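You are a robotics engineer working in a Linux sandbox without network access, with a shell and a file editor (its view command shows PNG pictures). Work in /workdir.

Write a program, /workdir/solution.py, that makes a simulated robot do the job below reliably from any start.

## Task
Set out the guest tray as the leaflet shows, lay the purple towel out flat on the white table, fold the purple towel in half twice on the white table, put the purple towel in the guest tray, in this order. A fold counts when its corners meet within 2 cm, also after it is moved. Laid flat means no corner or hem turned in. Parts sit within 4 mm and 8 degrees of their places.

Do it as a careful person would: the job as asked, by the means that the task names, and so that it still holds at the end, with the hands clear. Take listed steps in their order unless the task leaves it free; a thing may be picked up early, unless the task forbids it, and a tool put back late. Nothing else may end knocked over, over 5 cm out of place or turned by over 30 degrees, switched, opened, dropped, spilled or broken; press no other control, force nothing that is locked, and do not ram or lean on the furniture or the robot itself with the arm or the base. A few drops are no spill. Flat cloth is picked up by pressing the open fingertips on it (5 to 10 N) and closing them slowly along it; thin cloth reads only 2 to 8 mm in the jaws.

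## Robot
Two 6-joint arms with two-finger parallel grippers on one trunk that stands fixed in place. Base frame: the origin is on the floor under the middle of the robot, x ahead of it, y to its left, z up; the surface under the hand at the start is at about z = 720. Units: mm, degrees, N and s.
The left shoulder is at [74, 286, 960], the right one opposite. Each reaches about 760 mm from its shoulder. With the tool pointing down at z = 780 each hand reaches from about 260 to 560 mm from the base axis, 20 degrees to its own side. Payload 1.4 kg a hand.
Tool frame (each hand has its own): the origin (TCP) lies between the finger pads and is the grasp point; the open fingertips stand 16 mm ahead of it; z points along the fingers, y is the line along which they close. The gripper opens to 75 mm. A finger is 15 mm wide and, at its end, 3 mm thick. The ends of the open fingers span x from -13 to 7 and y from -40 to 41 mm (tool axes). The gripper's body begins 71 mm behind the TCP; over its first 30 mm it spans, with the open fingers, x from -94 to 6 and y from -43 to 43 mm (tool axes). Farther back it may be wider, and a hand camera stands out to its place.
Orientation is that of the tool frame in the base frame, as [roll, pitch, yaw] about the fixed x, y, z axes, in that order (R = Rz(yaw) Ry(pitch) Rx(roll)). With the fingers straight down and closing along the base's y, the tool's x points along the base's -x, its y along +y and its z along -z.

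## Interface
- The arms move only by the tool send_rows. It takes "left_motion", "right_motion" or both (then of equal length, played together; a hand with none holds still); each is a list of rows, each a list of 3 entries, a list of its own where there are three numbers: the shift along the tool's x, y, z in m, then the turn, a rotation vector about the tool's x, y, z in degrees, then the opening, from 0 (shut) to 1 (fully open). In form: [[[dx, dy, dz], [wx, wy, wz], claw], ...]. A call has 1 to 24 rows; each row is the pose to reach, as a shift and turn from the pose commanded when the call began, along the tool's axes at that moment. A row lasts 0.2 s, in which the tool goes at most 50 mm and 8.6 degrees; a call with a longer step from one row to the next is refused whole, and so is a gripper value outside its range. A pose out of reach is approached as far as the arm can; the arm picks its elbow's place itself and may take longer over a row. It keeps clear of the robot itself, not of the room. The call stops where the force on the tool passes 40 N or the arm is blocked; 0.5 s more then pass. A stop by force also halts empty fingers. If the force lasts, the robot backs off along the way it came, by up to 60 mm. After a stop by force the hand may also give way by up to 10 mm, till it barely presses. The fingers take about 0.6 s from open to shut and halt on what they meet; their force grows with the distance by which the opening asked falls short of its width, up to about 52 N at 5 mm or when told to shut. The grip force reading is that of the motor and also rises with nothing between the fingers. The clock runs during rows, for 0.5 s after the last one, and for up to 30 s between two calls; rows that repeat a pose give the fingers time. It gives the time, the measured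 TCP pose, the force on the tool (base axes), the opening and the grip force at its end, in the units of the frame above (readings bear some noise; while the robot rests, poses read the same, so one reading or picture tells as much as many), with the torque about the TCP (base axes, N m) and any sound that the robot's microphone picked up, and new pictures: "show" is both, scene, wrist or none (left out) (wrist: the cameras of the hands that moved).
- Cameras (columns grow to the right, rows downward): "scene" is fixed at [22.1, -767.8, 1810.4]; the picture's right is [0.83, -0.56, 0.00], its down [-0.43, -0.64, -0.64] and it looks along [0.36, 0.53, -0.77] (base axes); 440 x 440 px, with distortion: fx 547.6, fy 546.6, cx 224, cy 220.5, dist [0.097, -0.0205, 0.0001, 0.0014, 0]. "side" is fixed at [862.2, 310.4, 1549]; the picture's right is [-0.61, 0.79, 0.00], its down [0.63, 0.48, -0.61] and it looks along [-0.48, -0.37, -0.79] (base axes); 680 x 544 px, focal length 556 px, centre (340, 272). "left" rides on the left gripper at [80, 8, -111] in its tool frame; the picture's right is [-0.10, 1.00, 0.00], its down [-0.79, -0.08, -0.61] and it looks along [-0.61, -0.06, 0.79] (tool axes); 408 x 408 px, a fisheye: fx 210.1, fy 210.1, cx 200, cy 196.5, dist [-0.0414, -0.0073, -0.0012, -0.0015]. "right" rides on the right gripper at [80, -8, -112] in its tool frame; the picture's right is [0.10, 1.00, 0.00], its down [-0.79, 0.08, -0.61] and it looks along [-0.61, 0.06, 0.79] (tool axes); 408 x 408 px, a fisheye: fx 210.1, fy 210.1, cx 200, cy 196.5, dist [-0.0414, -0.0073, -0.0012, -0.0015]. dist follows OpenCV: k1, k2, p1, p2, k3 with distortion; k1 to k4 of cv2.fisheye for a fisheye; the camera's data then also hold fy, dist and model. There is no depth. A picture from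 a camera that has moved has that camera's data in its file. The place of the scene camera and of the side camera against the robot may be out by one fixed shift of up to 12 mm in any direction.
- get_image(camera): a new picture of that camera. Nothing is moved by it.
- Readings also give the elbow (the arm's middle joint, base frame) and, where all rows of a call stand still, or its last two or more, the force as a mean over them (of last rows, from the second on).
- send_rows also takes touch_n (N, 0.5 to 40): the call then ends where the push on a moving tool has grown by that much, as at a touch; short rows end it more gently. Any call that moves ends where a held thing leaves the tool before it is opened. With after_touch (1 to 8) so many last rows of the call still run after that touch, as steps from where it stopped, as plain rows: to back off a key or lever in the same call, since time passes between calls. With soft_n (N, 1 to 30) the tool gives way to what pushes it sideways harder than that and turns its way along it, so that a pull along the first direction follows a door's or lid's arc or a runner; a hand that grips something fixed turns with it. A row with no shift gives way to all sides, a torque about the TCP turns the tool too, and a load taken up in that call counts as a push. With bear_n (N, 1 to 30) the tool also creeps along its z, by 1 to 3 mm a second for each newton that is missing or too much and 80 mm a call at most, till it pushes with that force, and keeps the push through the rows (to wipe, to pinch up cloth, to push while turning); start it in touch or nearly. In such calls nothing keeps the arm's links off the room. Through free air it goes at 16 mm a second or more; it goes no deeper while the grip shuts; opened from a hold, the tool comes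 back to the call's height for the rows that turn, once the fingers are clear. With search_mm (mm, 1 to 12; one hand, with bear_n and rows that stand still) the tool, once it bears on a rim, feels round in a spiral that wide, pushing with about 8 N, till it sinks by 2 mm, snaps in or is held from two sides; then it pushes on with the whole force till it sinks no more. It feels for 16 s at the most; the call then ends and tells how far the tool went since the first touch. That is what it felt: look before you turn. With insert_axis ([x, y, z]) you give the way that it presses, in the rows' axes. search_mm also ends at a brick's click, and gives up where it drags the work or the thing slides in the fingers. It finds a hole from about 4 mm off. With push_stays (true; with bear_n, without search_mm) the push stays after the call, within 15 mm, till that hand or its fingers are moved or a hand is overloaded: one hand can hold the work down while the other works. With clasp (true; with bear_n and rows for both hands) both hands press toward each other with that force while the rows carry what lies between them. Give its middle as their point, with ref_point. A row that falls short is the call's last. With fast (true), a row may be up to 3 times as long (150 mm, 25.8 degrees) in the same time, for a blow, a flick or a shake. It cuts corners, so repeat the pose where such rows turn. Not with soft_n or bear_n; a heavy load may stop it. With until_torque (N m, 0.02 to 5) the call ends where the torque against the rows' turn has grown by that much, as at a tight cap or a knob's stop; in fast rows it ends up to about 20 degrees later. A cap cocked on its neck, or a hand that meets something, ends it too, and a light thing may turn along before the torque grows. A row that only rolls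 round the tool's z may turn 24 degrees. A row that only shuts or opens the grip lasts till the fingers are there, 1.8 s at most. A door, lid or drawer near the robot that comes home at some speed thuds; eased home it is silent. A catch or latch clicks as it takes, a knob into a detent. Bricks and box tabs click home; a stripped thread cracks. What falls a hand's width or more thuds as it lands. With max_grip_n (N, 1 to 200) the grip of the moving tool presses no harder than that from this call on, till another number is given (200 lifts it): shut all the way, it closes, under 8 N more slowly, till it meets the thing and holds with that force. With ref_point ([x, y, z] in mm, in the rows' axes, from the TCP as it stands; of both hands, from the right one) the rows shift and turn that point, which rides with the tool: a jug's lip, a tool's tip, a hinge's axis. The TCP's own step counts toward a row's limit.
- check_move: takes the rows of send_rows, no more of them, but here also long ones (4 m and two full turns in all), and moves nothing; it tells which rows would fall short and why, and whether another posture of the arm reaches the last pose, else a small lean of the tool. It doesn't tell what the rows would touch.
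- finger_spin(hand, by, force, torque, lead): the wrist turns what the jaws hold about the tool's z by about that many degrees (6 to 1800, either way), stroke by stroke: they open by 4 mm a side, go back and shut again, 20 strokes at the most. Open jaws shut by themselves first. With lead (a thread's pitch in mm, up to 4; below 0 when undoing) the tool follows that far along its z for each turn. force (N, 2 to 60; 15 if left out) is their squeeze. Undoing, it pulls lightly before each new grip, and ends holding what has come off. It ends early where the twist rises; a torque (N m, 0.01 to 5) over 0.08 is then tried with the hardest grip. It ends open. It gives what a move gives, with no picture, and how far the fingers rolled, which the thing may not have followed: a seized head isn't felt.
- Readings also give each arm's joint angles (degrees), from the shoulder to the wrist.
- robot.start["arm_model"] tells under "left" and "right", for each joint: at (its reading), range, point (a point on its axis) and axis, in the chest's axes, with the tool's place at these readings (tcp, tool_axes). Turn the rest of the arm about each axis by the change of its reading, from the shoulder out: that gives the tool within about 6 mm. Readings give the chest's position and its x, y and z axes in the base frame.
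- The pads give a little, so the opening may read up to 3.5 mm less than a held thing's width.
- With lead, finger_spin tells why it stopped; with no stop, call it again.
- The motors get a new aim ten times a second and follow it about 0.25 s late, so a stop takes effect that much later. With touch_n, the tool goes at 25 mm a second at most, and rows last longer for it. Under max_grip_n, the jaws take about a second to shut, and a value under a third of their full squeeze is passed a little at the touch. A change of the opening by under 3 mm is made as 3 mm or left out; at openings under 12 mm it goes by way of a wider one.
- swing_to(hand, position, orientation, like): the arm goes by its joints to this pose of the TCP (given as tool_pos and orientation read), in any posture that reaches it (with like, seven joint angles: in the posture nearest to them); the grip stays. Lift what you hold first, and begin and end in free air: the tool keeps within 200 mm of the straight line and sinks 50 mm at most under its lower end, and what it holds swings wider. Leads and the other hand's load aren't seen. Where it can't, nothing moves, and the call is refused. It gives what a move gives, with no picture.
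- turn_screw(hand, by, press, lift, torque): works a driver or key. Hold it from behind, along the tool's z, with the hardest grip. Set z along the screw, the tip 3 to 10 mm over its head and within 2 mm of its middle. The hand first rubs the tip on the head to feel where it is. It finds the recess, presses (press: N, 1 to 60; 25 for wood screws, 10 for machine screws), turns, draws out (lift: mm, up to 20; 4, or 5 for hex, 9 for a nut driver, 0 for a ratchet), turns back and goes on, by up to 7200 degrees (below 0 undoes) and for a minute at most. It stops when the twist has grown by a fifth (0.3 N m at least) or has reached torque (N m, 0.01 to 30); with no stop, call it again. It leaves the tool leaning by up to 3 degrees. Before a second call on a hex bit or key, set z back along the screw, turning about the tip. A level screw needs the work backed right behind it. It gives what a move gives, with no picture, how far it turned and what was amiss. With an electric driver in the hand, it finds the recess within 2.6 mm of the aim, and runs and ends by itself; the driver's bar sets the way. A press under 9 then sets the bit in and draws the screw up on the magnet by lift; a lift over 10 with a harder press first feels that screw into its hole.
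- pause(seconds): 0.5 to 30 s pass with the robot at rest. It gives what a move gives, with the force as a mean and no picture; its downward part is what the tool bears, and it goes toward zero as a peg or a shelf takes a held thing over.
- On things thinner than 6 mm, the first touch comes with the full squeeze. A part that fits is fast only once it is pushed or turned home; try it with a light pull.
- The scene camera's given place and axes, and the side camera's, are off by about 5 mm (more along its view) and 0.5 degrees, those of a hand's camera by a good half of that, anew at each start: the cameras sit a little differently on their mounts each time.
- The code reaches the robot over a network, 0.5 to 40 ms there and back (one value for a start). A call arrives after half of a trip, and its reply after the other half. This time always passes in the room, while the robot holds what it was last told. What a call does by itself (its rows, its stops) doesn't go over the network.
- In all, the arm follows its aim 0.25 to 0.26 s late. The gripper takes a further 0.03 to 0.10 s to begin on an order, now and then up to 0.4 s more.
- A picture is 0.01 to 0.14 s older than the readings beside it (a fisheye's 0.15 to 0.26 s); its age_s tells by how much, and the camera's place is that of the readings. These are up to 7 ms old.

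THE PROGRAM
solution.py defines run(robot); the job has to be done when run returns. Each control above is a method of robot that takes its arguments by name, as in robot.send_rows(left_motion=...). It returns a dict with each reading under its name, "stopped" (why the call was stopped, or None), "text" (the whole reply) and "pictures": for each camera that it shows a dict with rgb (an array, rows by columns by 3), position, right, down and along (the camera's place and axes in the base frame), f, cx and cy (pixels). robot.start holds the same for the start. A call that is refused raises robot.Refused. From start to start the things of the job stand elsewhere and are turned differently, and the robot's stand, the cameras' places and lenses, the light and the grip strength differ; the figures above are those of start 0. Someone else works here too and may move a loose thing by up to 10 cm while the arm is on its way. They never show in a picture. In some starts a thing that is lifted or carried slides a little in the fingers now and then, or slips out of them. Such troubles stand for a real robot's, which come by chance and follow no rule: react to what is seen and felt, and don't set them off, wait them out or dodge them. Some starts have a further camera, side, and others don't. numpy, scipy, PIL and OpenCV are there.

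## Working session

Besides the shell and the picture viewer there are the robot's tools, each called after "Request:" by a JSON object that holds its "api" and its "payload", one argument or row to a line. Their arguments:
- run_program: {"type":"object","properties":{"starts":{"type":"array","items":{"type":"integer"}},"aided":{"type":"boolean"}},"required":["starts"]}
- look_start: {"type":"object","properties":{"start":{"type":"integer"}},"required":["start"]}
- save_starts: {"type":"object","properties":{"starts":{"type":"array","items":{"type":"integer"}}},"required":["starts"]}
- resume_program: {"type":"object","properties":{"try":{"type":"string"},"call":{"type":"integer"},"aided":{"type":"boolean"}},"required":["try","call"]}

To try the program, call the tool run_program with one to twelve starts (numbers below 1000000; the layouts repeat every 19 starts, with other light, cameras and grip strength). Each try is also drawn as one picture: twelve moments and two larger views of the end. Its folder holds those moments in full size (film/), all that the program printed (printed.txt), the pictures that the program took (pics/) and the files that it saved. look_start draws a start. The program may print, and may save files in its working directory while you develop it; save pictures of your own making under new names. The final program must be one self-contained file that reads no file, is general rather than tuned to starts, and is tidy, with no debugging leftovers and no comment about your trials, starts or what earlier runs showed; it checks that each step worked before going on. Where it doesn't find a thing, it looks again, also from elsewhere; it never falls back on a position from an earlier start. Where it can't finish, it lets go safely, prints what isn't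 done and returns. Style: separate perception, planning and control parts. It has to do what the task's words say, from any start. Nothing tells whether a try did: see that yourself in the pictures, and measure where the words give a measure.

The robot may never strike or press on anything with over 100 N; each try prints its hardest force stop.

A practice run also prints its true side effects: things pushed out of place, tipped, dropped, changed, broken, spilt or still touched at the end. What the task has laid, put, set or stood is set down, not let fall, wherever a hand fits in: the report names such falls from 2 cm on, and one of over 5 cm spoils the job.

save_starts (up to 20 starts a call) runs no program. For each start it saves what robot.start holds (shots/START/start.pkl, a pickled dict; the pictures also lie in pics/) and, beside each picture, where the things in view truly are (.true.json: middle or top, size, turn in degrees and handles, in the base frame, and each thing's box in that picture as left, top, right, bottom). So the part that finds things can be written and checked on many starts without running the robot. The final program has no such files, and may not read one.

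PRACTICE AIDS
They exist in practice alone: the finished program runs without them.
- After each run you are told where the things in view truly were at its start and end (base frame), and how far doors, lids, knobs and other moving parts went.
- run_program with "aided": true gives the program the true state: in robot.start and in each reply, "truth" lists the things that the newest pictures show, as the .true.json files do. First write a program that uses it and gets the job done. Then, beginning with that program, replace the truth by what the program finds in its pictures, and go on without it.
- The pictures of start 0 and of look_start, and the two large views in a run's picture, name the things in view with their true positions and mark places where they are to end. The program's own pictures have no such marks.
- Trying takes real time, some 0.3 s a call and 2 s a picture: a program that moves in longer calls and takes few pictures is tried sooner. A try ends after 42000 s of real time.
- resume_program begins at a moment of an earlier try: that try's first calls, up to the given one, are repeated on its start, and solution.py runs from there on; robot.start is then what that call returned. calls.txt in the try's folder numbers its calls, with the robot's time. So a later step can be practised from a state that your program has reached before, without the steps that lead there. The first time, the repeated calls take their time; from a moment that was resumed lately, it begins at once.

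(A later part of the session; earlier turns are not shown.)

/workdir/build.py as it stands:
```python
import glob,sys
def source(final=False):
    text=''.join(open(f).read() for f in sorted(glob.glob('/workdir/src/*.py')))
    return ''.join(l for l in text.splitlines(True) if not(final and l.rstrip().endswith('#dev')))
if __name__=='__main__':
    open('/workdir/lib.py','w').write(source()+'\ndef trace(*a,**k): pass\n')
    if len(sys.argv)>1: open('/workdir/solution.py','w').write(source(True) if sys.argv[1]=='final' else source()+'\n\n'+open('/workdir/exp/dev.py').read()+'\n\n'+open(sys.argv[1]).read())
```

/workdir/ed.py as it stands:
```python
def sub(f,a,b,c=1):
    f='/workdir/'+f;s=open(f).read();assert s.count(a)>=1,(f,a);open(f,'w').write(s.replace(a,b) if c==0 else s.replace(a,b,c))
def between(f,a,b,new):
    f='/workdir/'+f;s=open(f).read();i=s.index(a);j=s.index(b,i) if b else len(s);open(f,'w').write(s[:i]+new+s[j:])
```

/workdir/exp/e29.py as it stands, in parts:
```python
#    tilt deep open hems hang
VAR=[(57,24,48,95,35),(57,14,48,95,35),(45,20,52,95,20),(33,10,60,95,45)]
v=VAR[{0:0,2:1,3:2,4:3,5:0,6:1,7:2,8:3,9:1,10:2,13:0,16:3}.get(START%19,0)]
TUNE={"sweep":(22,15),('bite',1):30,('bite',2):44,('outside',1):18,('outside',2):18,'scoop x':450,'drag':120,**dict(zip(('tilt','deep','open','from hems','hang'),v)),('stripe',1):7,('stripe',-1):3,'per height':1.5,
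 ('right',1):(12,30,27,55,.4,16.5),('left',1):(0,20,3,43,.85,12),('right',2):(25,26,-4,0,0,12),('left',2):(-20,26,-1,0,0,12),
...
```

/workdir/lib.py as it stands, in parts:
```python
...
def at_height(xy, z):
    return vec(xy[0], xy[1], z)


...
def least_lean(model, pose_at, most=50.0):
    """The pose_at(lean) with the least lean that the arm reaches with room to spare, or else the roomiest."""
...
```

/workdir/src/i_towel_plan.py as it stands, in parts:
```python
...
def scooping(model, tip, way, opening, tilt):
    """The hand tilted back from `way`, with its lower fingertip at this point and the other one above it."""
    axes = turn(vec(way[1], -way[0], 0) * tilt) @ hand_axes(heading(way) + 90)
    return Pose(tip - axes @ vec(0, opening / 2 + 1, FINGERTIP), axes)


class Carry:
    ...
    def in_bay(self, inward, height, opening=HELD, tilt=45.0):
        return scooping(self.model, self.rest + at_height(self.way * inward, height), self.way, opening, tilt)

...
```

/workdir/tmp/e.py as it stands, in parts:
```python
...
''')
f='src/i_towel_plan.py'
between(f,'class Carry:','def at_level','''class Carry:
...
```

```bash
cd /workdir && cat src/g_kinematics.py src/h_plan.py src/j_control.py src/k_scene.py; cat dry.py
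```

```text
# =============================================================================
# The arm's model: kinematics, and how far the true hand is from the read one
# =============================================================================


def read_pose(readings, side):
    axes = Rotation.from_euler("xyz", readings[side + "_orientation"], degrees=True).as_matrix()
    return Pose(readings[side + "_tool_pos"], axes)


class ArmModel:
    """An arm's chain with its errors: joint offsets, sag under its weight, and shifts at the base and the hand."""

    SPREAD = np.r_[[5.0], [3.0] * 5, [0.7] * 3, [15.0] * 3, [4.0] * 3, [1.0] * 3]
    USUAL = np.r_[np.zeros(6), 1.0, -1.3, 1.3, np.zeros(9)]
    UNEXPLAINED = np.diag(vec(0.6, 0.6, 0.6, 0.12, 0.12, 0.12) ** 2)
    FRICTION_LAG = vec(0.16, 0.43, 0.33, 0.16, 0.2, 0.27)
    # The readings are unreliable near a straight elbow and near the stop of the wrist's pitch.
    KEEP_OFF = np.array([[0, 0], [0, 0], [39, 0], [0, -6], [0, 0], [0, 0]])
    STIFFNESS = vec(80.0, 70.0, 80.0, 22.0, 16.0, 16.0)

    def __init__(self, start, side):
        model = start["arm_model"][side]
        self.moving = [i for i, axis in enumerate(model["axis"]) if norm(axis) > 0.5]
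        self.zero = np.array(model["at"])[self.moving]
        self.limits = np.array(model["range"])[self.moving] + self.KEEP_OFF
        self.points = np.array(model["point"])[self.moving]
        self.axes = np.array([unit(model["axis"][i]) for i in self.moving])
        self.chest = Pose(start["chest position"], np.array(start["chest axes"]).T)
        self.tool = Pose(model["tcp"], Rotation.from_matrix(np.array(model["tool_axes"]).T).as_matrix())
        self.errors = self.USUAL.copy()
        self.sightings = []

    @property
    def base(self):
        return self.chest.outward(self.points[0])

    def chain(self, joints):
        """The read pose of the hand, and a point on each joint's axis with that axis."""
        frame, points, axes = self.chest, [], []
        for point, axis, angle in zip(self.points, self.axes, joints - self.zero):
            points.append(frame.outward(point))
            axes.append(frame.R @ axis)
            rotation = turn(axis * angle)
            frame = frame @ Pose(point - rotation @ point, rotation)
        return frame @ self.tool, np.array(points), np.array(axes)

    def true_chain(self, joints, errors=None):
        errors = self.errors if errors is None else errors
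        hand, points, axes = self.chain(joints)
        levers = np.array([points[4], points[4], hand.p]) - points[1:4]
        weight = (axes[1:4, 1] * levers[:, 0] - axes[1:4, 0] * levers[:, 1]) / 300.0
        hand, points, axes = self.chain(joints + errors[:6] + np.r_[0, weight * errors[6:9], 0, 0])
        return hand.shifted(errors[9:12]) @ Pose(errors[12:15], turn(errors[15:])), points + errors[9:12], axes

    def lead(self, joints, slack, press):
        """Degrees by which the aim must be ahead of each joint, against its friction and to press down."""
        hand, points, axes = self.chain(joints)
        torques = -press * np.cross(axes, hand.outward(UP * FINGERTIP) - points)[:, 2] / 1000
        return self.FRICTION_LAG * slack + np.degrees(torques / self.STIFFNESS)

    def solve(self, target, joints, chain=None):
        """Joint angles near the given ones that put the hand at the target; None if there are none."""
        for _ in range(25):
            hand, points, axes = (chain or self.true_chain)(joints)
            miss = hand.step_to(target)
            if norm(miss) < 0.03:
                return joints
            slopes = np.vstack([np.radians(np.cross(axes, hand.p - points)).T, axes.T])
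            step = np.linalg.solve(slopes.T @ slopes + 1e-3 * np.eye(6), slopes.T @ miss)
            joints = joints + step * min(1.0, 25.0 / np.abs(step).max())
        return None

    def room(self, target):
        """Degrees that the tightest joint has left with the hand at the target; negative if out of reach."""
        outward = heading(target.p - self.base)
        sense = self.axes[0, 2]
        rest = self.zero[0] + sense * wrap(outward - heading(self.tool.p - self.points[0]))
        roll = self.zero[5] + np.sign(self.axes[5, 2]) * wrap(
            heading(target.R[:, 1]) - heading(self.tool.R[:, 1]) - sense * (rest - self.zero[0]))
        joints = self.solve(target, vec(rest, 35.0, 90.0, 45.0, 90.0, roll))
        if joints is None:
            return -1.0
        return self.to_stops(joints).min()

    def to_stops(self, joints):
        """Degrees that each joint has left, whether it is where it reads or where it seems to be."""
        both = np.array([joints, joints + self.errors[:6]])
        return np.minimum(both - self.limits[:, 0], self.limits[:, 1] - both).min(axis=0)

    def joints_of(self, readings, side):
        """Joint angles that agree with the finer reading of the tool's pose."""
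        rough = np.array(readings[side + "_joint angles"], float)[self.moving]
        fine = self.solve(read_pose(readings, side), rough, self.chain)
        return rough if fine is None else fine

    def learn(self, joints, mount, camera, information):
        """Takes in a camera pose that a picture has shown."""
        covariance = 0.5 * np.linalg.inv(information + 1e-5 * np.eye(6)) + self.UNEXPLAINED
        weight = np.linalg.cholesky(np.linalg.inv(covariance)).T
        self._refit(lambda errors: weight @ (self.true_chain(joints, errors)[0] @ mount).step_to(camera))

    def learn_height(self, joints, point, z):
        """Takes in the height at which a point of the hand has touched."""
        self._refit(lambda errors: (z - self.true_chain(joints, errors)[0].outward([point])[:, 2]) / 0.7)

    def _refit(self, miss):
        steps = 0.05 * np.eye(len(self.errors))
        for _ in range(3):
            here = miss(self.errors)
            slopes = np.stack([(here - miss(self.errors + step)) / 0.05 for step in steps], axis=1)
            newest = (slopes, here + slopes @ self.errors)
            rows = np.vstack([s[0] for s in self.sightings + [newest]] + [np.diag(1 / self.SPREAD)])
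            sides = np.concatenate([s[1] for s in self.sightings + [newest]] + [self.USUAL / self.SPREAD])
            self.errors = np.linalg.lstsq(rows, sides, rcond=None)[0]
        self.sightings.append(newest)


# =============================================================================
# Planning: hand poses
# =============================================================================


def least_lean(model, pose_at, most=50.0):
    """The pose_at(lean) with the least lean that the arm reaches with room to spare, or else the roomiest."""
    rooms = []
    for lean in np.arange(0.0, most + 1, 5.0):
        rooms.append(model.room(pose_at(lean)))
        if rooms[-1] > 5:
            low, high = max(lean - 5, 0), lean
            while high - low > 1:
                middle = (low + high) / 2
                low, high = (low, middle) if model.room(pose_at(middle)) > 5 else (middle, high)
            return pose_at(high)
    return pose_at(5.0 * np.argmax(rooms))


def lean_of(pose):
    return math.degrees(math.acos(min(-pose.R[2, 2], 1.0)))


def leaning_out(model, point, axes, lean):
    """These axes with the fingers swung away from the arm's shoulder."""
    outward = direction(heading(point - model.base))
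    return turn(vec(outward[1], -outward[0], 0) * lean) @ axes


def in_reach(model, point, yaw, lean=0.0):
    """The hand at this point, leaning outward as far as the arm needs."""
    point = np.array(point, float)
    return least_lean(model, lambda more: Pose(point, leaning_out(model, point, hand_axes(yaw, lean), more)))


def on_tips(point, axes):
    return Pose(point - axes[:, 2] * FINGERTIP + UP * 6 * abs(axes[2, 0]), axes)


def tips_at(model, point, yaw, lean=0.0):
    """The hand with its fingertips at this point, leaning outward as far as the arm needs."""
    return least_lean(model, lambda more: on_tips(point, leaning_out(model, point, hand_axes(yaw, lean), more)))


def tips_level_at(model, point, yaw, lean=0.0):
    """The hand with both fingertips at this point's height: it leans only about the line of closing."""
    sense = 1 if abs(wrap(heading(point - model.base) - yaw)) < 90 else -1
    return least_lean(model, lambda more: on_tips(point, hand_axes(yaw, lean + sense * more)), 40.0)


# =============================================================================
# Control: moving the true hands through the world
# =============================================================================

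MOST_ROWS = 24
JOINT_STEP = vec(7.5, 7.5, 7.5, 7.5, 7.5, 10.0)


class Trouble(Exception):
    """A step did not work."""


def in_steps(starts, waypoints, stride, swing, least=1):
    """Poses for one row each, taking several hands together in straight lines through their waypoints."""
    rows = []
    for goals in waypoints:
        steps = [start.step_to(goal) for start, goal in zip(starts, goals)]
        count = max(least, *[math.ceil(max(norm(step[:3]) / stride, norm(step[3:]) / swing)) for step in steps])
        rows += [[start.blend(goal, (k + 1) / count) for start, goal in zip(starts, goals)] for k in range(count)]
        starts = goals
    return rows


@dataclass
class Aim:
    """What an arm is told: the pose as its motors read it, the opening, and how hard the fingertips press down.

    `wish` is the true pose that this is meant to bring about, `slack` the side of its friction that each joint
    is on, and `spare` what else its aim needs to be ahead of it.
    """

    pose: Pose
    opening: float
    press: float = 0.0
    wish: Pose = None
    slack: np.ndarray = 0.0
    spare: np.ndarray = 0.0
    rows: int = 1


class Body:
    """The robot's controls, with its latest readings."""

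    def __init__(self, robot):
        self.robot = robot
        self.left, self.right = Arm(self, "left"), Arm(self, "right")
        self.take(robot.start)

    def take(self, readings):
        self.readings = readings
        for arm in (self.left, self.right):
            arm.joints = arm.model.joints_of(readings, arm.side)
            arm.width = float(readings[arm.side + "_gripper_width"])
            arm.force = np.array(readings[arm.side + "_force"], float)

    def send(self, aims, **options):
        """Sends {arm: [aim for each row]}; gives why the call ended early, or None."""
        motions = {arm.side + "_motion": arm.rows_for(own) for arm, own in aims.items()}
        self.take(self.robot.send_rows(**motions, **options))
        ended = self.readings["stopped"] or next((key for key in self.readings if "out of reach" in key), None)
        for arm, own in aims.items():
            arm.aim = own[-1]
            if ended:
                arm.aim = Aim(read_pose(self.readings, arm.side), own[-1].opening)
        return ended

    def move(self, goals, stride=35.0, swing=7.0, rows=1, dwell=0, opening=None, press=None, **options):
        """Takes {arm: [waypoints]} together in straight lines, in at least so many rows, while the opening and
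        the press change evenly to the given ones. Gives why that ended early, or None."""
        arms = list(goals)
        count = max(len(own) for own in goals.values())
        waypoints = [[own[min(k, len(own) - 1)] for own in goals.values()] for k in range(count)]
        starts = [arm.stand for arm in arms]
        path = in_steps(starts, waypoints, stride, swing)
        if len(path) < rows:
            path = [[start.blend(goal, (k + 1) / rows) for start, goal in zip(starts, waypoints[-1])] for k in range(rows)]
        ramp = np.r_[np.arange(1, len(path) + 1) / len(path), np.ones(dwell)]
        path += [path[-1]] * dwell
        wishes = {}
        for k, arm in enumerate(arms):
            openings = arm.aim.opening + (0 if opening is None else opening - arm.aim.opening) * ramp
            presses = arm.aim.press + (0 if press is None else press - arm.aim.press) * ramp
            wishes[arm] = list(zip([poses[k] for poses in path], openings, presses))
        done, ended = 0, None
        while done < len(path) and not ended:
            aims = {arm: [arm.aim] for arm in arms}
            for together in zip(*[arm.aims_for(wishes[arm][done:done + MOST_ROWS]) for arm in arms]):
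                parts = in_steps([own[-1].pose for own in aims.values()], [[aim.pose for aim in together]], 48.0, 8.4,
                                 min(max(aim.rows for aim in together), 8))
                if len(aims[arms[0]]) + len(parts) > MOST_ROWS + 1:
                    break
                for k, (own, aim) in enumerate(zip(aims.values(), together)):
                    own += [replace(aim, pose=poses[k]) for poses in parts]
                done += 1
            ended = self.send({arm: own[1:] for arm, own in aims.items()}, **options)
        return ended

    def settle(self, goals, tolerance=1.0, tries=3, **options):
        """Takes out what the soft joints leave of the way to {arm: pose}."""
        for _ in range(tries):
            off = {arm: [goal] for arm, goal in goals.items() if norm((arm.pose.p - goal.p) * vec(1, 1, 0.5)) > tolerance}
            if off:
                self.move(off, dwell=1, **options)

    def shift(self, arms, shift, **options):
        return self.move({arm: [arm.stand.shifted(shift)] for arm in arms}, **options)

    def jaws(self, arms, opening, **options):
        """Takes the fingers there with the hands at rest."""
        return self.send({arm: [replace(arm.aim, opening=opening)] for arm in arms}, **options)

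    def pause(self, seconds):
        self.take(self.robot.pause(seconds=seconds))


class Arm:
    """One arm, spoken to in poses of its true hand in the world."""

    def __init__(self, body, side):
        start = body.robot.start
        self.body, self.side = body, side
        self.model = ArmModel(start, side)
        self.given_mount = read_pose(start, side).inverse() @ camera_pose(start["pictures"][side])
        self.mount = self.given_mount
        self.mount_errors, self.whites = [], []
        self.joints = self.width = self.force = None
        self.aim = Aim(read_pose(start, side), FULL_OPENING)

    @property
    def pose(self):
        return self.model.true_chain(self.joints)[0]

    @property
    def tip(self):
        return self.pose.outward(UP * FINGERTIP)

    @property
    def stand(self):
        """Where the next move starts. Pressed fingertips stick, so their place tells little about the aim."""
        return self.aim.wish if self.aim.press else self.pose

    def aims_for(self, wishes):
        """Aims that take the true hand from where it is through these (pose, opening, press).

        Each joint keeps the lead that its aim has over it in free air. The lead is changed by what
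        friction takes where the joint turns back, and by what the joint gives under the press.
        """
        model, joints, slack, spare = self.model, self.joints, self.aim.slack, self.aim.spare
< truncated lines 319-482 >
...if not rows: continue
            n=len(rows);assert n<=24
            p0=read_pose(r,h);last=Pose();q=s.m[h].joints_of(r,h)
            for d,w,g in rows:
                P=Pose(np.array(d)*1000,turn(w));st=last.step_to(P);assert norm(st[:3])<50 and norm(st[3:])<8.6,st;last=P
                qq=q;q=s.m[h].solve(p0@P,q,s.m[h].chain);assert q is not None,(h,qq,(p0@P).p,d);lim=s.m[h].limits
                if (q<lim[:,0]+2).any() or (q>lim[:,1]-2).any(): s.limit(h,q,(p0@P).p)
            P=p0@P;r[h+'_tool_pos']=P.p;r[h+'_orientation']=Rotation.from_matrix(P.R).as_euler('xyz',degrees=True);r[h+'_joint angles']=np.insert(q,2,0);r[h+'_gripper_width']=max(g*75,15.)
        r['clock']+=n*.2+.5;s.r=r;return r
    def limit(s,h,q,p):
        if s.r['clock']!=getattr(s,'lc',-1) and getattr(s,'nl',0)<3: print('   LIMIT',round(s.r['clock']),h,q.round(),p.round());s.nl=getattr(s,'nl',0)+1
        s.lc=s.r['clock']
    def check_move(s,**kw): return {'text':''}
    def pause(s,seconds): return s.r
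    def get_image(s,camera): return {'pictures':{camera:s.start['pictures'][camera]}}
for k in map(int,sys.argv[1:]):
    d=f'/workdir/tmp/dry_start{k}';os.makedirs(d,exist_ok=True);os.chdir(d);print('=====',k)
    runpy.run_path('/workdir/solution.py')['run'](Fake(k))
```

```bash
cd /workdir && sed -n 128,226p src/j_control.py; cat src/k_scene.py; cat exp/dev.py
```

```text
        self.joints = self.width = self.force = None
        self.aim = Aim(read_pose(start, side), FULL_OPENING)

    @property
    def pose(self):
        return self.model.true_chain(self.joints)[0]

    @property
    def tip(self):
        return self.pose.outward(UP * FINGERTIP)

    @property
    def stand(self):
        """Where the next move starts. Pressed fingertips stick, so their place tells little about the aim."""
        return self.aim.wish if self.aim.press else self.pose

    def aims_for(self, wishes):
        """Aims that take the true hand from where it is through these (pose, opening, press).

        Each joint keeps the lead that its aim has over it in free air. The lead is changed by what
        friction takes where the joint turns back, and by what the joint gives under the press.
        """
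        model, joints, slack, spare = self.model, self.joints, self.aim.slack, self.aim.spare
        if self.aim.press:
            joints = self._joints_for(self.aim.wish, joints)
        else:
            told = model.solve(self.aim.pose, joints, model.chain)
            spare = 0.0 if told is None else told - joints - model.lead(joints, slack, 0.0)
        aims = []
        for pose, opening, press in wishes:
            before, joints = joints, self._joints_for(pose, joints)
            slack = np.clip(slack + (joints - before) / 0.15, -1, 1)
            told = model.chain(joints + spare + model.lead(joints, slack, press))[0]
            rows = int(np.max(np.abs(joints - before) / JOINT_STEP) + 0.9) or 1
            aims.append(Aim(told, opening, press, pose, slack, spare, rows))
        return aims

    def _joints_for(self, pose, near):
        """Where the arm is too short for the pose, the hand leans outward till it gets there."""
        outward = direction(heading(pose.p - self.model.base))
        for lean in range(0, 50, 2):
            joints = self.model.solve(Pose(pose.p, turn(vec(outward[1], -outward[0], 0) * lean) @ pose.R), near)
            if joints is not None and self.model.to_stops(joints)[2:4].min() > 1.0:
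                return joints
        raise Trouble(f"the {self.side} hand can't reach {np.round(pose.p)}")

    def move(self, *waypoints, **options):
        return self.body.move({self: waypoints}, **options)

    def shift(self, shift, **options):
        return self.move(self.stand.shifted(shift), **options)

    def settle(self, goal, **options):
        self.body.settle({self: goal}, **options)

    def jaws(self, opening, **options):
        return self.body.jaws([self], opening, **options)

    def ease_to(self, goal, tries=4):
        """Comes to a pose finely: each joint arrives the way that it will go on turning when the hand sinks."""
        for _ in range(tries):
            joints = self._joints_for(goal, self.joints)
            higher = self._joints_for(goal.shifted(UP * 3), joints)
            run_up = self.model.true_chain(higher + np.where(higher - joints > 0.01, 0.4, -0.4))[0]
            ended = self.move(run_up, run_up, goal, stride=12, dwell=2)
            trace("  ease", goal.step_to(self.pose) * 10)  #dev
            if norm(self.pose.p - goal.p) > 10:
                ended = ended or "something is in its way"
            if ended or norm((self.pose.p - goal.p)[:2]) < 0.6:
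                break
        return ended

    def can_reach(self, *waypoints):
        """Whether the robot would let the hand go through these poses to the last one."""
        aims = self.aims_for([(pose, self.aim.opening, 0.0) for pose in waypoints[-MOST_ROWS:]])
        reply = self.body.robot.check_move(**{self.side + "_motion": self.rows_for(aims)})
        "short" in reply["text"] and trace("  reach", reply["text"][26:150])  #dev
        return not any("would fall short" in key for key in reply)

    def rows_for(self, aims):
        steps = [self.aim.pose.inverse() @ aim.pose for aim in aims]
        return [[(step.p / 1000).tolist(), turn_vector(step.R).tolist(), float(np.clip(aim.opening / FULL_OPENING, 0, 1))]
                for step, aim in zip(steps, aims)]

    def learn_touch(self, z):
        """The fingertips stand on something of this height."""
        before = self.pose
        self.model.learn_height(self.joints, vec(-6 * np.sign(before.R[2, 0]), 0, FINGERTIP), z)
        self.aim.wish = self.pose @ before.inverse() @ self.stand

    def picture(self):
        picture = self.body.robot.get_image(camera=self.side)["pictures"][self.side]
        return View(picture, self.pose @ self.mount, self.mount, self.width, self.whites)

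    def learn_mount(self, view):
        errors = measure_mount(view, self.given_mount)
        if errors is not None:
            self.mount_errors.append(errors)
            self.mount = view.mount = self.given_mount.nudged(np.median(self.mount_errors, axis=0))


# =============================================================================
# The job: finding the tray, and teaching each arm where it truly is
# =============================================================================


class Scene:
    """Where the tray and its board are. Every picture that shows the tray refines the model of its arm."""

    def __init__(self, body):
        self.body = body
        self.tray = self.board = None

    def look(self, arm):
        view = arm.picture()
        fit = fit_tray(view, self.tray, vec(3, 3, 3, 0.6, 0.6, 0.6), (5, 3, 2, 2))
        if fit.share < 0.4 and fit.agreeing < 150 and self._find_moved_tray(view):
            return view
        if fit.agreeing > 45 and fit.share > 0.4:
            view.camera = view.camera.nudged(fit.values)
            arm.model.learn(arm.joints, arm.mount, view.camera, fit.information)
        return view

    def _find_moved_tray(self, view):
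        rough = search_tray(view, self.tray.yaw + np.arange(-30.0, 31.0, 5.0))
        if rough is None:
            return False
        fit = fit_tray(view, rough, vec(15, 15, 1, 0.2, 0.2, 4), (10, 7, 5, 3, 2, 2))
        if fit.agreeing < 150 or fit.share < 0.6:
            return False
        tray = view.camera @ view.camera.nudged(fit.values).inverse() @ rough
        self.tray = on_floor(tray.outward(UP * TRAY_TOP), tray.yaw)
        return True

    def sight_tray(self, arm):
        """Teaches an arm that may still be far off; tells whether its picture showed the tray."""
        view = arm.picture()
        arm.learn_mount(view)
        tray = self.tray or search_tray(view)
        if tray is None:
            return False
        for start in (view.camera, match_tray_area(view, tray)):
            view.camera = start
            for reaches in ((12, 9, 7, 5, 3, 2), (4, 3, 2, 2)):
                fit = fit_tray(view, tray, vec(60, 60, 60, 10, 10, 10), reaches)
                view.camera = view.camera.nudged(fit.values)
            if fit.agreeing > 130 and fit.share > 0.55:
                if self.tray is None:
                    self.tray, self.board = tray, tray @ on_floor(BOARD_MIDDLE)
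                arm.model.learn(arm.joints, arm.mount, view.camera, fit.information)
                return True
        return False

    def find_tray(self):
        left, right = self.body.left, self.body.right
        if self.sight_tray(left) or self.sight_tray(right):
            return
        for y in (-200.0, -350.0, -80.0):
            right.move(Pose((380, y, 980), hand_axes()), dwell=2)
            if self.sight_tray(right):
                return
        raise Trouble("the tray isn't found")

    def teach(self, arm, poses):
        seen = 0
        for pose in poses:
            if arm.model.room(pose) > 5:
                arm.move(pose, dwell=2)
                seen += self.sight_tray(arm)
        if seen < 2:
            raise Trouble(f"the {arm.side} hand's camera doesn't show the tray clearly")
# ---------------------------------------------------------------- development harness
import os, pickle, builtins, traceback
np.set_printoptions(precision=1, suppress=True, linewidth=220)
START = int(os.getcwd().split('start')[-1].split('_')[0]) if 'start' in os.getcwd() else 0
VARIANT = START // 19
_out = open('out.txt', 'w') if 'runs' in os.getcwd() else None
def say(*a): builtins.print(*a, file=_out, flush=True)
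def wall():
    open('.t', 'w').write('x'); return os.stat('.t').st_mtime
class Recorder:
    def __init__(s, robot):
        s.robot = robot; s.start = robot.start; s.Refused = robot.Refused; s.truth = {}; s.n = 0; s.t0 = wall(); s.f = open('log.pkl', 'wb'); s.clock = 0
        s.keep('start', {}, robot.start)
    def keep(s, name, kw, res):
        for t in res.get('truth', []): s.truth[t['name']] = t
        s.clock = res.get('clock', s.clock)
        pickle.dump((name, kw, res), s.f); s.f.flush(); return res
    def __getattr__(s, name):
        def call(**kw):
            s.n += 1
            res = s.keep(name, kw, getattr(s.robot, name)(**kw))
            odd = [f'{k}:{str(v)[:70]}' for k, v in res.items() if ('short' in k or 'sound' in k or 'reach' in k) and v]
            if res.get('stopped') or odd: say(f'   #{s.n} t={s.clock}', (res.get('stopped') or '')[:90], odd or '')
            return res
        return call
    def mark(s, *a): say(f'#{s.n} t={s.clock:.0f} w={wall() - s.t0:.0f}', *a)
    def state(s, body, scene):
        pickle.dump(dict(n=s.n, tray=(scene.tray.p, scene.tray.R), board=(scene.board.p, scene.board.R), truth=s.truth, start={k: v for k, v in s.start.items()},
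                         **{a.side: (a.aim.pose.p, a.aim.pose.R, a.aim.opening, a.aim.press, a.aim.slack, a.model.errors, a.model.sightings, a.mount.p, a.mount.R) for a in (body.left, body.right)}), open(f'state{s.n}.pkl', 'wb'))
    def towel(s, tag='', cam=None):
        if cam: s.get_image(camera=cam)
        t = s.truth['purple towel']; C = np.array(t['own_corners'])
        s.mark('TOWEL', tag, C.astype(int).tolist(), 'sides', np.linalg.norm(C - np.roll(C, -1, 0), axis=1).astype(int), 'top', t['top_z'], 'open', t['lies_open']); return C
REC = []
def fmt(a):
    if isinstance(a, (tuple, list)) and any(isinstance(b, np.ndarray) for b in a): return ' '.join(fmt(b) for b in a) + ' |'
    return str(np.round(a).astype(int).tolist()).replace(' ', '') if isinstance(a, np.ndarray) else str(a).replace(', ', ',')
NAMES={'shampoo bottle':'small shampoo bottle','conditioner bottle':'small conditioner bottle','body wash bottle':'small body wash bottle','lotion bottle':'small lotion bottle','soap dish':'china soap dish','soap':'guest soap','jar':'cotton pad jar','lid':'wooden jar lid'}
def trace(*a, truth=False, part=None):
    t = REC[0].truth.get('purple towel') if truth else None; more = ['TRUE', fmt(np.array(t['own_corners'])), t['lies_open']] if t else []
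    if part is not None and NAMES[part.name] in REC[0].truth:
        q = REC[0].truth[NAMES[part.name]]; T = REC[0].truth['bamboo guest tray']['centre']; c = at_height(q['centre'], q['foot_top_z'][0])
        more = ['| err', fmt(part.pose.outward(UP * part.shape.height / 2) - q['centre']), 'seat', fmt(c - at_height(T, 0) - part.seat), 'tilt', q['tilt']]
    REC[0].mark(*[fmt(round(b, 1) if isinstance(b, float) else b) for b in a], *more)
def keep_tags(rec, scene):
    tags = {}; look = scene.look
    def tagged(arm):
        v = look(arm); import sys; f = sys._getframe(2); w = f.f_locals.get('self'); p = f.f_locals.get('wanted') or f.f_locals.get('part') or getattr(w, 'load', None)
        if arm.side == 'right':
            tags[rec.n] = (f.f_code.co_name, p and p.name, v.camera.p, v.camera.R, v.mount.p, v.mount.R, v.opening, arm.pose.p, arm.pose.R, scene.tray.p, dict(rec.truth)); pickle.dump(tags, open('tags.pkl', 'wb'))
        return v
    scene.look = tagged
def begin(robot, teach=('left', 'right')):
    rec = Recorder(robot); REC[:] = [rec]; body = Body(rec); scene = Scene(body); L, R = body.left, body.right
    if rec.truth:
        t = rec.truth['bamboo guest tray']['centre']; scene.tray = on_floor(t); scene.board = scene.tray @ on_floor(BOARD_MIDDLE)
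    rec.fake = getattr(type(robot), 'fake', False)
    if rec.fake: scene.sight_tray = lambda arm: True; scene.look = lambda arm: arm.picture()
    scene.find_tray(); T = scene.tray.p
    def P(x, y, z, *a): return Pose((T[0] + x, T[1] + y, z), hand_axes(*a))
    if 'left' in teach:
        scene.teach(L, [in_reach(L.model, (T[0] + x, T[1] + y, z), yaw, lean) for x, y, z, yaw, lean in ((-20, 150, 890, -70, 10), (70, 130, 860, -20, 15), (20, 110, 900, 50, 0))])
    L.move(Pose((330, max(T[1] + 450, 250), 930), hand_axes(0, 10)))
    if 'right' in teach:
        scene.teach(R, [in_reach(R.model, (T[0] + x, T[1] + y, z), yaw, lean) for x, y, z, yaw, lean in ((0, -120, 930, 0, 10), (0, -60, 880, -60, 0), (20, 0, 880, 30, 20), (-30, 130, 880, 80, 25))])
    rec.mark('taught')
    return rec, body, scene, L, R
def resumed(robot, path):
    S = pickle.load(open(path, 'rb')); now = robot.start; rec = Recorder(robot); REC[:] = [rec]; rec.start = S['start']; rec.truth = {**S['truth'], **rec.truth}; rec.fake = False
    body = Body(rec); scene = Scene(body); scene.tray = Pose(*S['tray']); scene.board = Pose(*S['board'])
    for a in (body.left, body.right):
        v = S[a.side]; a.aim = Aim(Pose(v[0], v[1]), v[2], slack=v[4]); a.model.errors, a.model.sightings, a.mount = v[5], v[6], Pose(v[7], v[8])
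    body.pause(0.5)
    return rec, body, scene, body.left, body.right
def run(robot):
    try: experiment(robot)
    except Exception: say('CRASH', *[l.split(', ', 1)[-1][:150] for l in traceback.format_exc().split('\n')[1:] if l.startswith('  File') or not l.startswith(' ')][-6:]); builtins.print('failed, see out.txt')
```

```bash
cd /workdir && python - <<'E'
from ed import *
sub('src/i_towel_plan.py','''        return scooping(self.model, self.rest + at_height(self.way * inward, height), self.way, opening, tilt)''',
'''        tip = self.rest + at_height(self.way * inward, height)
        return least_lean(self.model, lambda more: scooping(self.model, tip, self.way, opening, tilt + more), 35.0)''')
sub('exp/e29.py',"VAR=[(57,24,48,95,35),(57,14,48,95,35),(45,20,52,95,20),(33,10,60,95,45)]","VAR=[(52,24,48,95,35),(52,14,48,95,35),(45,20,52,95,20),(33,10,60,95,45)]")
sub('exp/e29.py',"'scoop x':450","'scoop x':440")
E
python build.py exp/e29.py && timeout 550 python dry.py 57 59 60 61 62 63 64 65 66 67 70 73 2>&1 | grep -E "=====|LIMIT|CRASH|Error|END|variant" | cut -c1-170
```

```text
===== 57
variant (-1, 52, 24, 48, 95, 35) yb 50.69999999999999
   LIMIT 73 right [ 47.  72.  42.  37.  82. -42.] [477. 146. 771.]
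   LIMIT 143 right [ 45.  59.  43.  52.  71. -46.] [454. 127. 875.]
#142 t=202 w=3 TOWEL END [[713, 147, 727], [669, 414, 723], [427, 391, 725], [495, 143, 723]] sides [270 243 257 218] top 763.0 open 0.53
===== 59
variant (-1, 52, 14, 48, 95, 35) yb 0.6999999999999886
   LIMIT 75 right [ 44.  70.  42.  46.  81. -46.] [486.  99. 781.]
   LIMIT 143 right [ 41.  57.  42.  62.  70. -50.] [452.  76. 885.]
   LIMIT 164 left [15. 67. 43. 64. 91. 15.] [536. 163. 793.]
#140 t=199 w=3 TOWEL END [[618, 57, 727], [711, 312, 723], [489, 411, 725], [426, 160, 723]] sides [271 243 258 217] top 763.0 open 0.54
===== 60
   LIMIT 12 right [-53.  -2.  98.  80.  90. -53.] [ 182. -519. 1014.]
variant (-1, 45, 20, 52, 95, 20) yb -99.30000000000001
   LIMIT 74 right [ 42.  70.  43.  56.  81. -47.] [464.  56. 767.]
   LIMIT 76 right [ 40.  68.  42.  53.  81. -49.] [495.  56. 792.]
#142 t=202 w=4 TOWEL END [[630, -70, 727], [698, 193, 723], [467, 269, 725], [429, 14, 723]] sides [271 243 257 217] top 763.0 open 0.54
===== 61
variant (-1, 33, 10, 60, 95, 45) yb 0.6999999999999886
   LIMIT 91 right [ 44.  70.  42.  46.  81. -46.] [486.  99. 781.]
   LIMIT 159 right [ 41.  57.  43.  62.  70. -50.] [452.  76. 885.]
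   LIMIT 179 left [15. 67. 43. 64. 91. 15.] [536. 163. 793.]
#150 t=211 w=4 TOWEL END [[567, 45, 727], [689, 288, 723], [479, 411, 725], [389, 170, 723]] sides [271 243 257 217] top 763.0 open 0.54
===== 62
   LIMIT 6 left [47. 54. 43. 76. 92. 84.] [380. -98. 901.]
variant (-1, 52, 24, 48, 95, 35) yb -49.30000000000001
   LIMIT 90 right [ 42.  69.  42.  50.  81. -47.] [486.  74. 781.]
#153 t=216 w=4 TOWEL END [[549, -11, 727], [681, 226, 723], [477, 358, 725], [376, 121, 723]] sides [271 242 257 217] top 763.0 open 0.54
===== 63
variant (-1, 52, 14, 48, 95, 35) yb 0.6999999999999886
   LIMIT 89 right [ 44.  70.  42.  45.  81. -46.] [486.  99. 781.]
   LIMIT 157 right [ 41.  57.  43.  62.  70. -50.] [453.  76. 886.]
#152 t=212 w=4 TOWEL END [[579, 47, 727], [663, 305, 723], [438, 396, 725], [384, 144, 723]] sides [271 242 257 217] top 763.0 open 0.54
===== 64
variant (-1, 45, 20, 52, 95, 20) yb 100.69999999999999
   LIMIT 92 right [ 49.  67.  42.  27.  81. -40.] [495. 197. 842.]
   LIMIT 160 right [ 49.  71.  41.  38.  72. -42.] [446. 174. 787.]
#153 t=218 w=4 TOWEL END [[498, 149, 727], [612, 396, 723], [398, 512, 725], [316, 268, 723]] sides [272 243 257 217] top 763.0 open 0.54
===== 65
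variant (-1, 33, 10, 60, 95, 45) yb 0.6999999999999886
   LIMIT 89 right [ 44.  70.  42.  45.  81. -46.] [486.  99. 781.]
   LIMIT 157 right [ 41.  57.  43.  62.  70. -50.] [453.  76. 886.]
#152 t=211 w=4 TOWEL END [[566, 43, 727], [649, 301, 723], [423, 392, 725], [370, 139, 723]] sides [271 243 258 218] top 763.0 open 0.54
===== 66
   LIMIT 6 left [26. 56. 43. 69. 93. 32.] [504.  62. 885.]
variant (-1, 52, 14, 48, 95, 35) yb 100.69999999999999
   LIMIT 76 right [ 49.  67.  42.  27.  81. -40.] [494. 197. 842.]
   LIMIT 144 right [ 48.  69.  43.  36.  71. -43.] [453. 175. 798.]
#142 t=204 w=3 TOWEL END [[662, 192, 727], [714, 458, 723], [479, 522, 725], [456, 265, 723]] sides [271 243 258 218] top 763.0 open 0.54
===== 67
   LIMIT 6 left [47. 54. 43. 76. 92. 84.] [380. -99. 902.]
variant (-1, 45, 20, 52, 95, 20) yb -49.30000000000001
   LIMIT 89 right [ 42.  69.  42.  50.  81. -47.] [486.  74. 781.]
#153 t=215 w=4 TOWEL END [[517, 7, 727], [640, 249, 723], [431, 374, 725], [340, 132, 723]] sides [271 243 258 216] top 763.0 open 0.54
===== 70
variant (-1, 52, 24, 48, 95, 35) yb 0.6999999999999886
   LIMIT 91 right [ 44.  70.  42.  46.  81. -46.] [486.  99. 781.]
   LIMIT 159 right [ 41.  57.  42.  62.  70. -50.] [452.  76. 885.]
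   LIMIT 179 left [15. 67. 43. 64. 91. 15.] [536. 163. 793.]
#150 t=213 w=4 TOWEL END [[501, 48, 727], [619, 293, 723], [407, 413, 725], [321, 170, 723]] sides [271 243 257 217] top 763.0 open 0.54
===== 73
variant (-1, 33, 10, 60, 95, 45) yb 100.69999999999999
   LIMIT 91 right [ 49.  67.  42.  27.  81. -40.] [495. 197. 842.]
   LIMIT 159 right [ 49.  71.  41.  38.  72. -42.] [446. 174. 787.]
#153 t=214 w=4 TOWEL END [[638, 160, 727], [647, 431, 723], [405, 456, 725], [424, 199, 723]] sides [271 243 257 217] top 763.0 open 0.55
```

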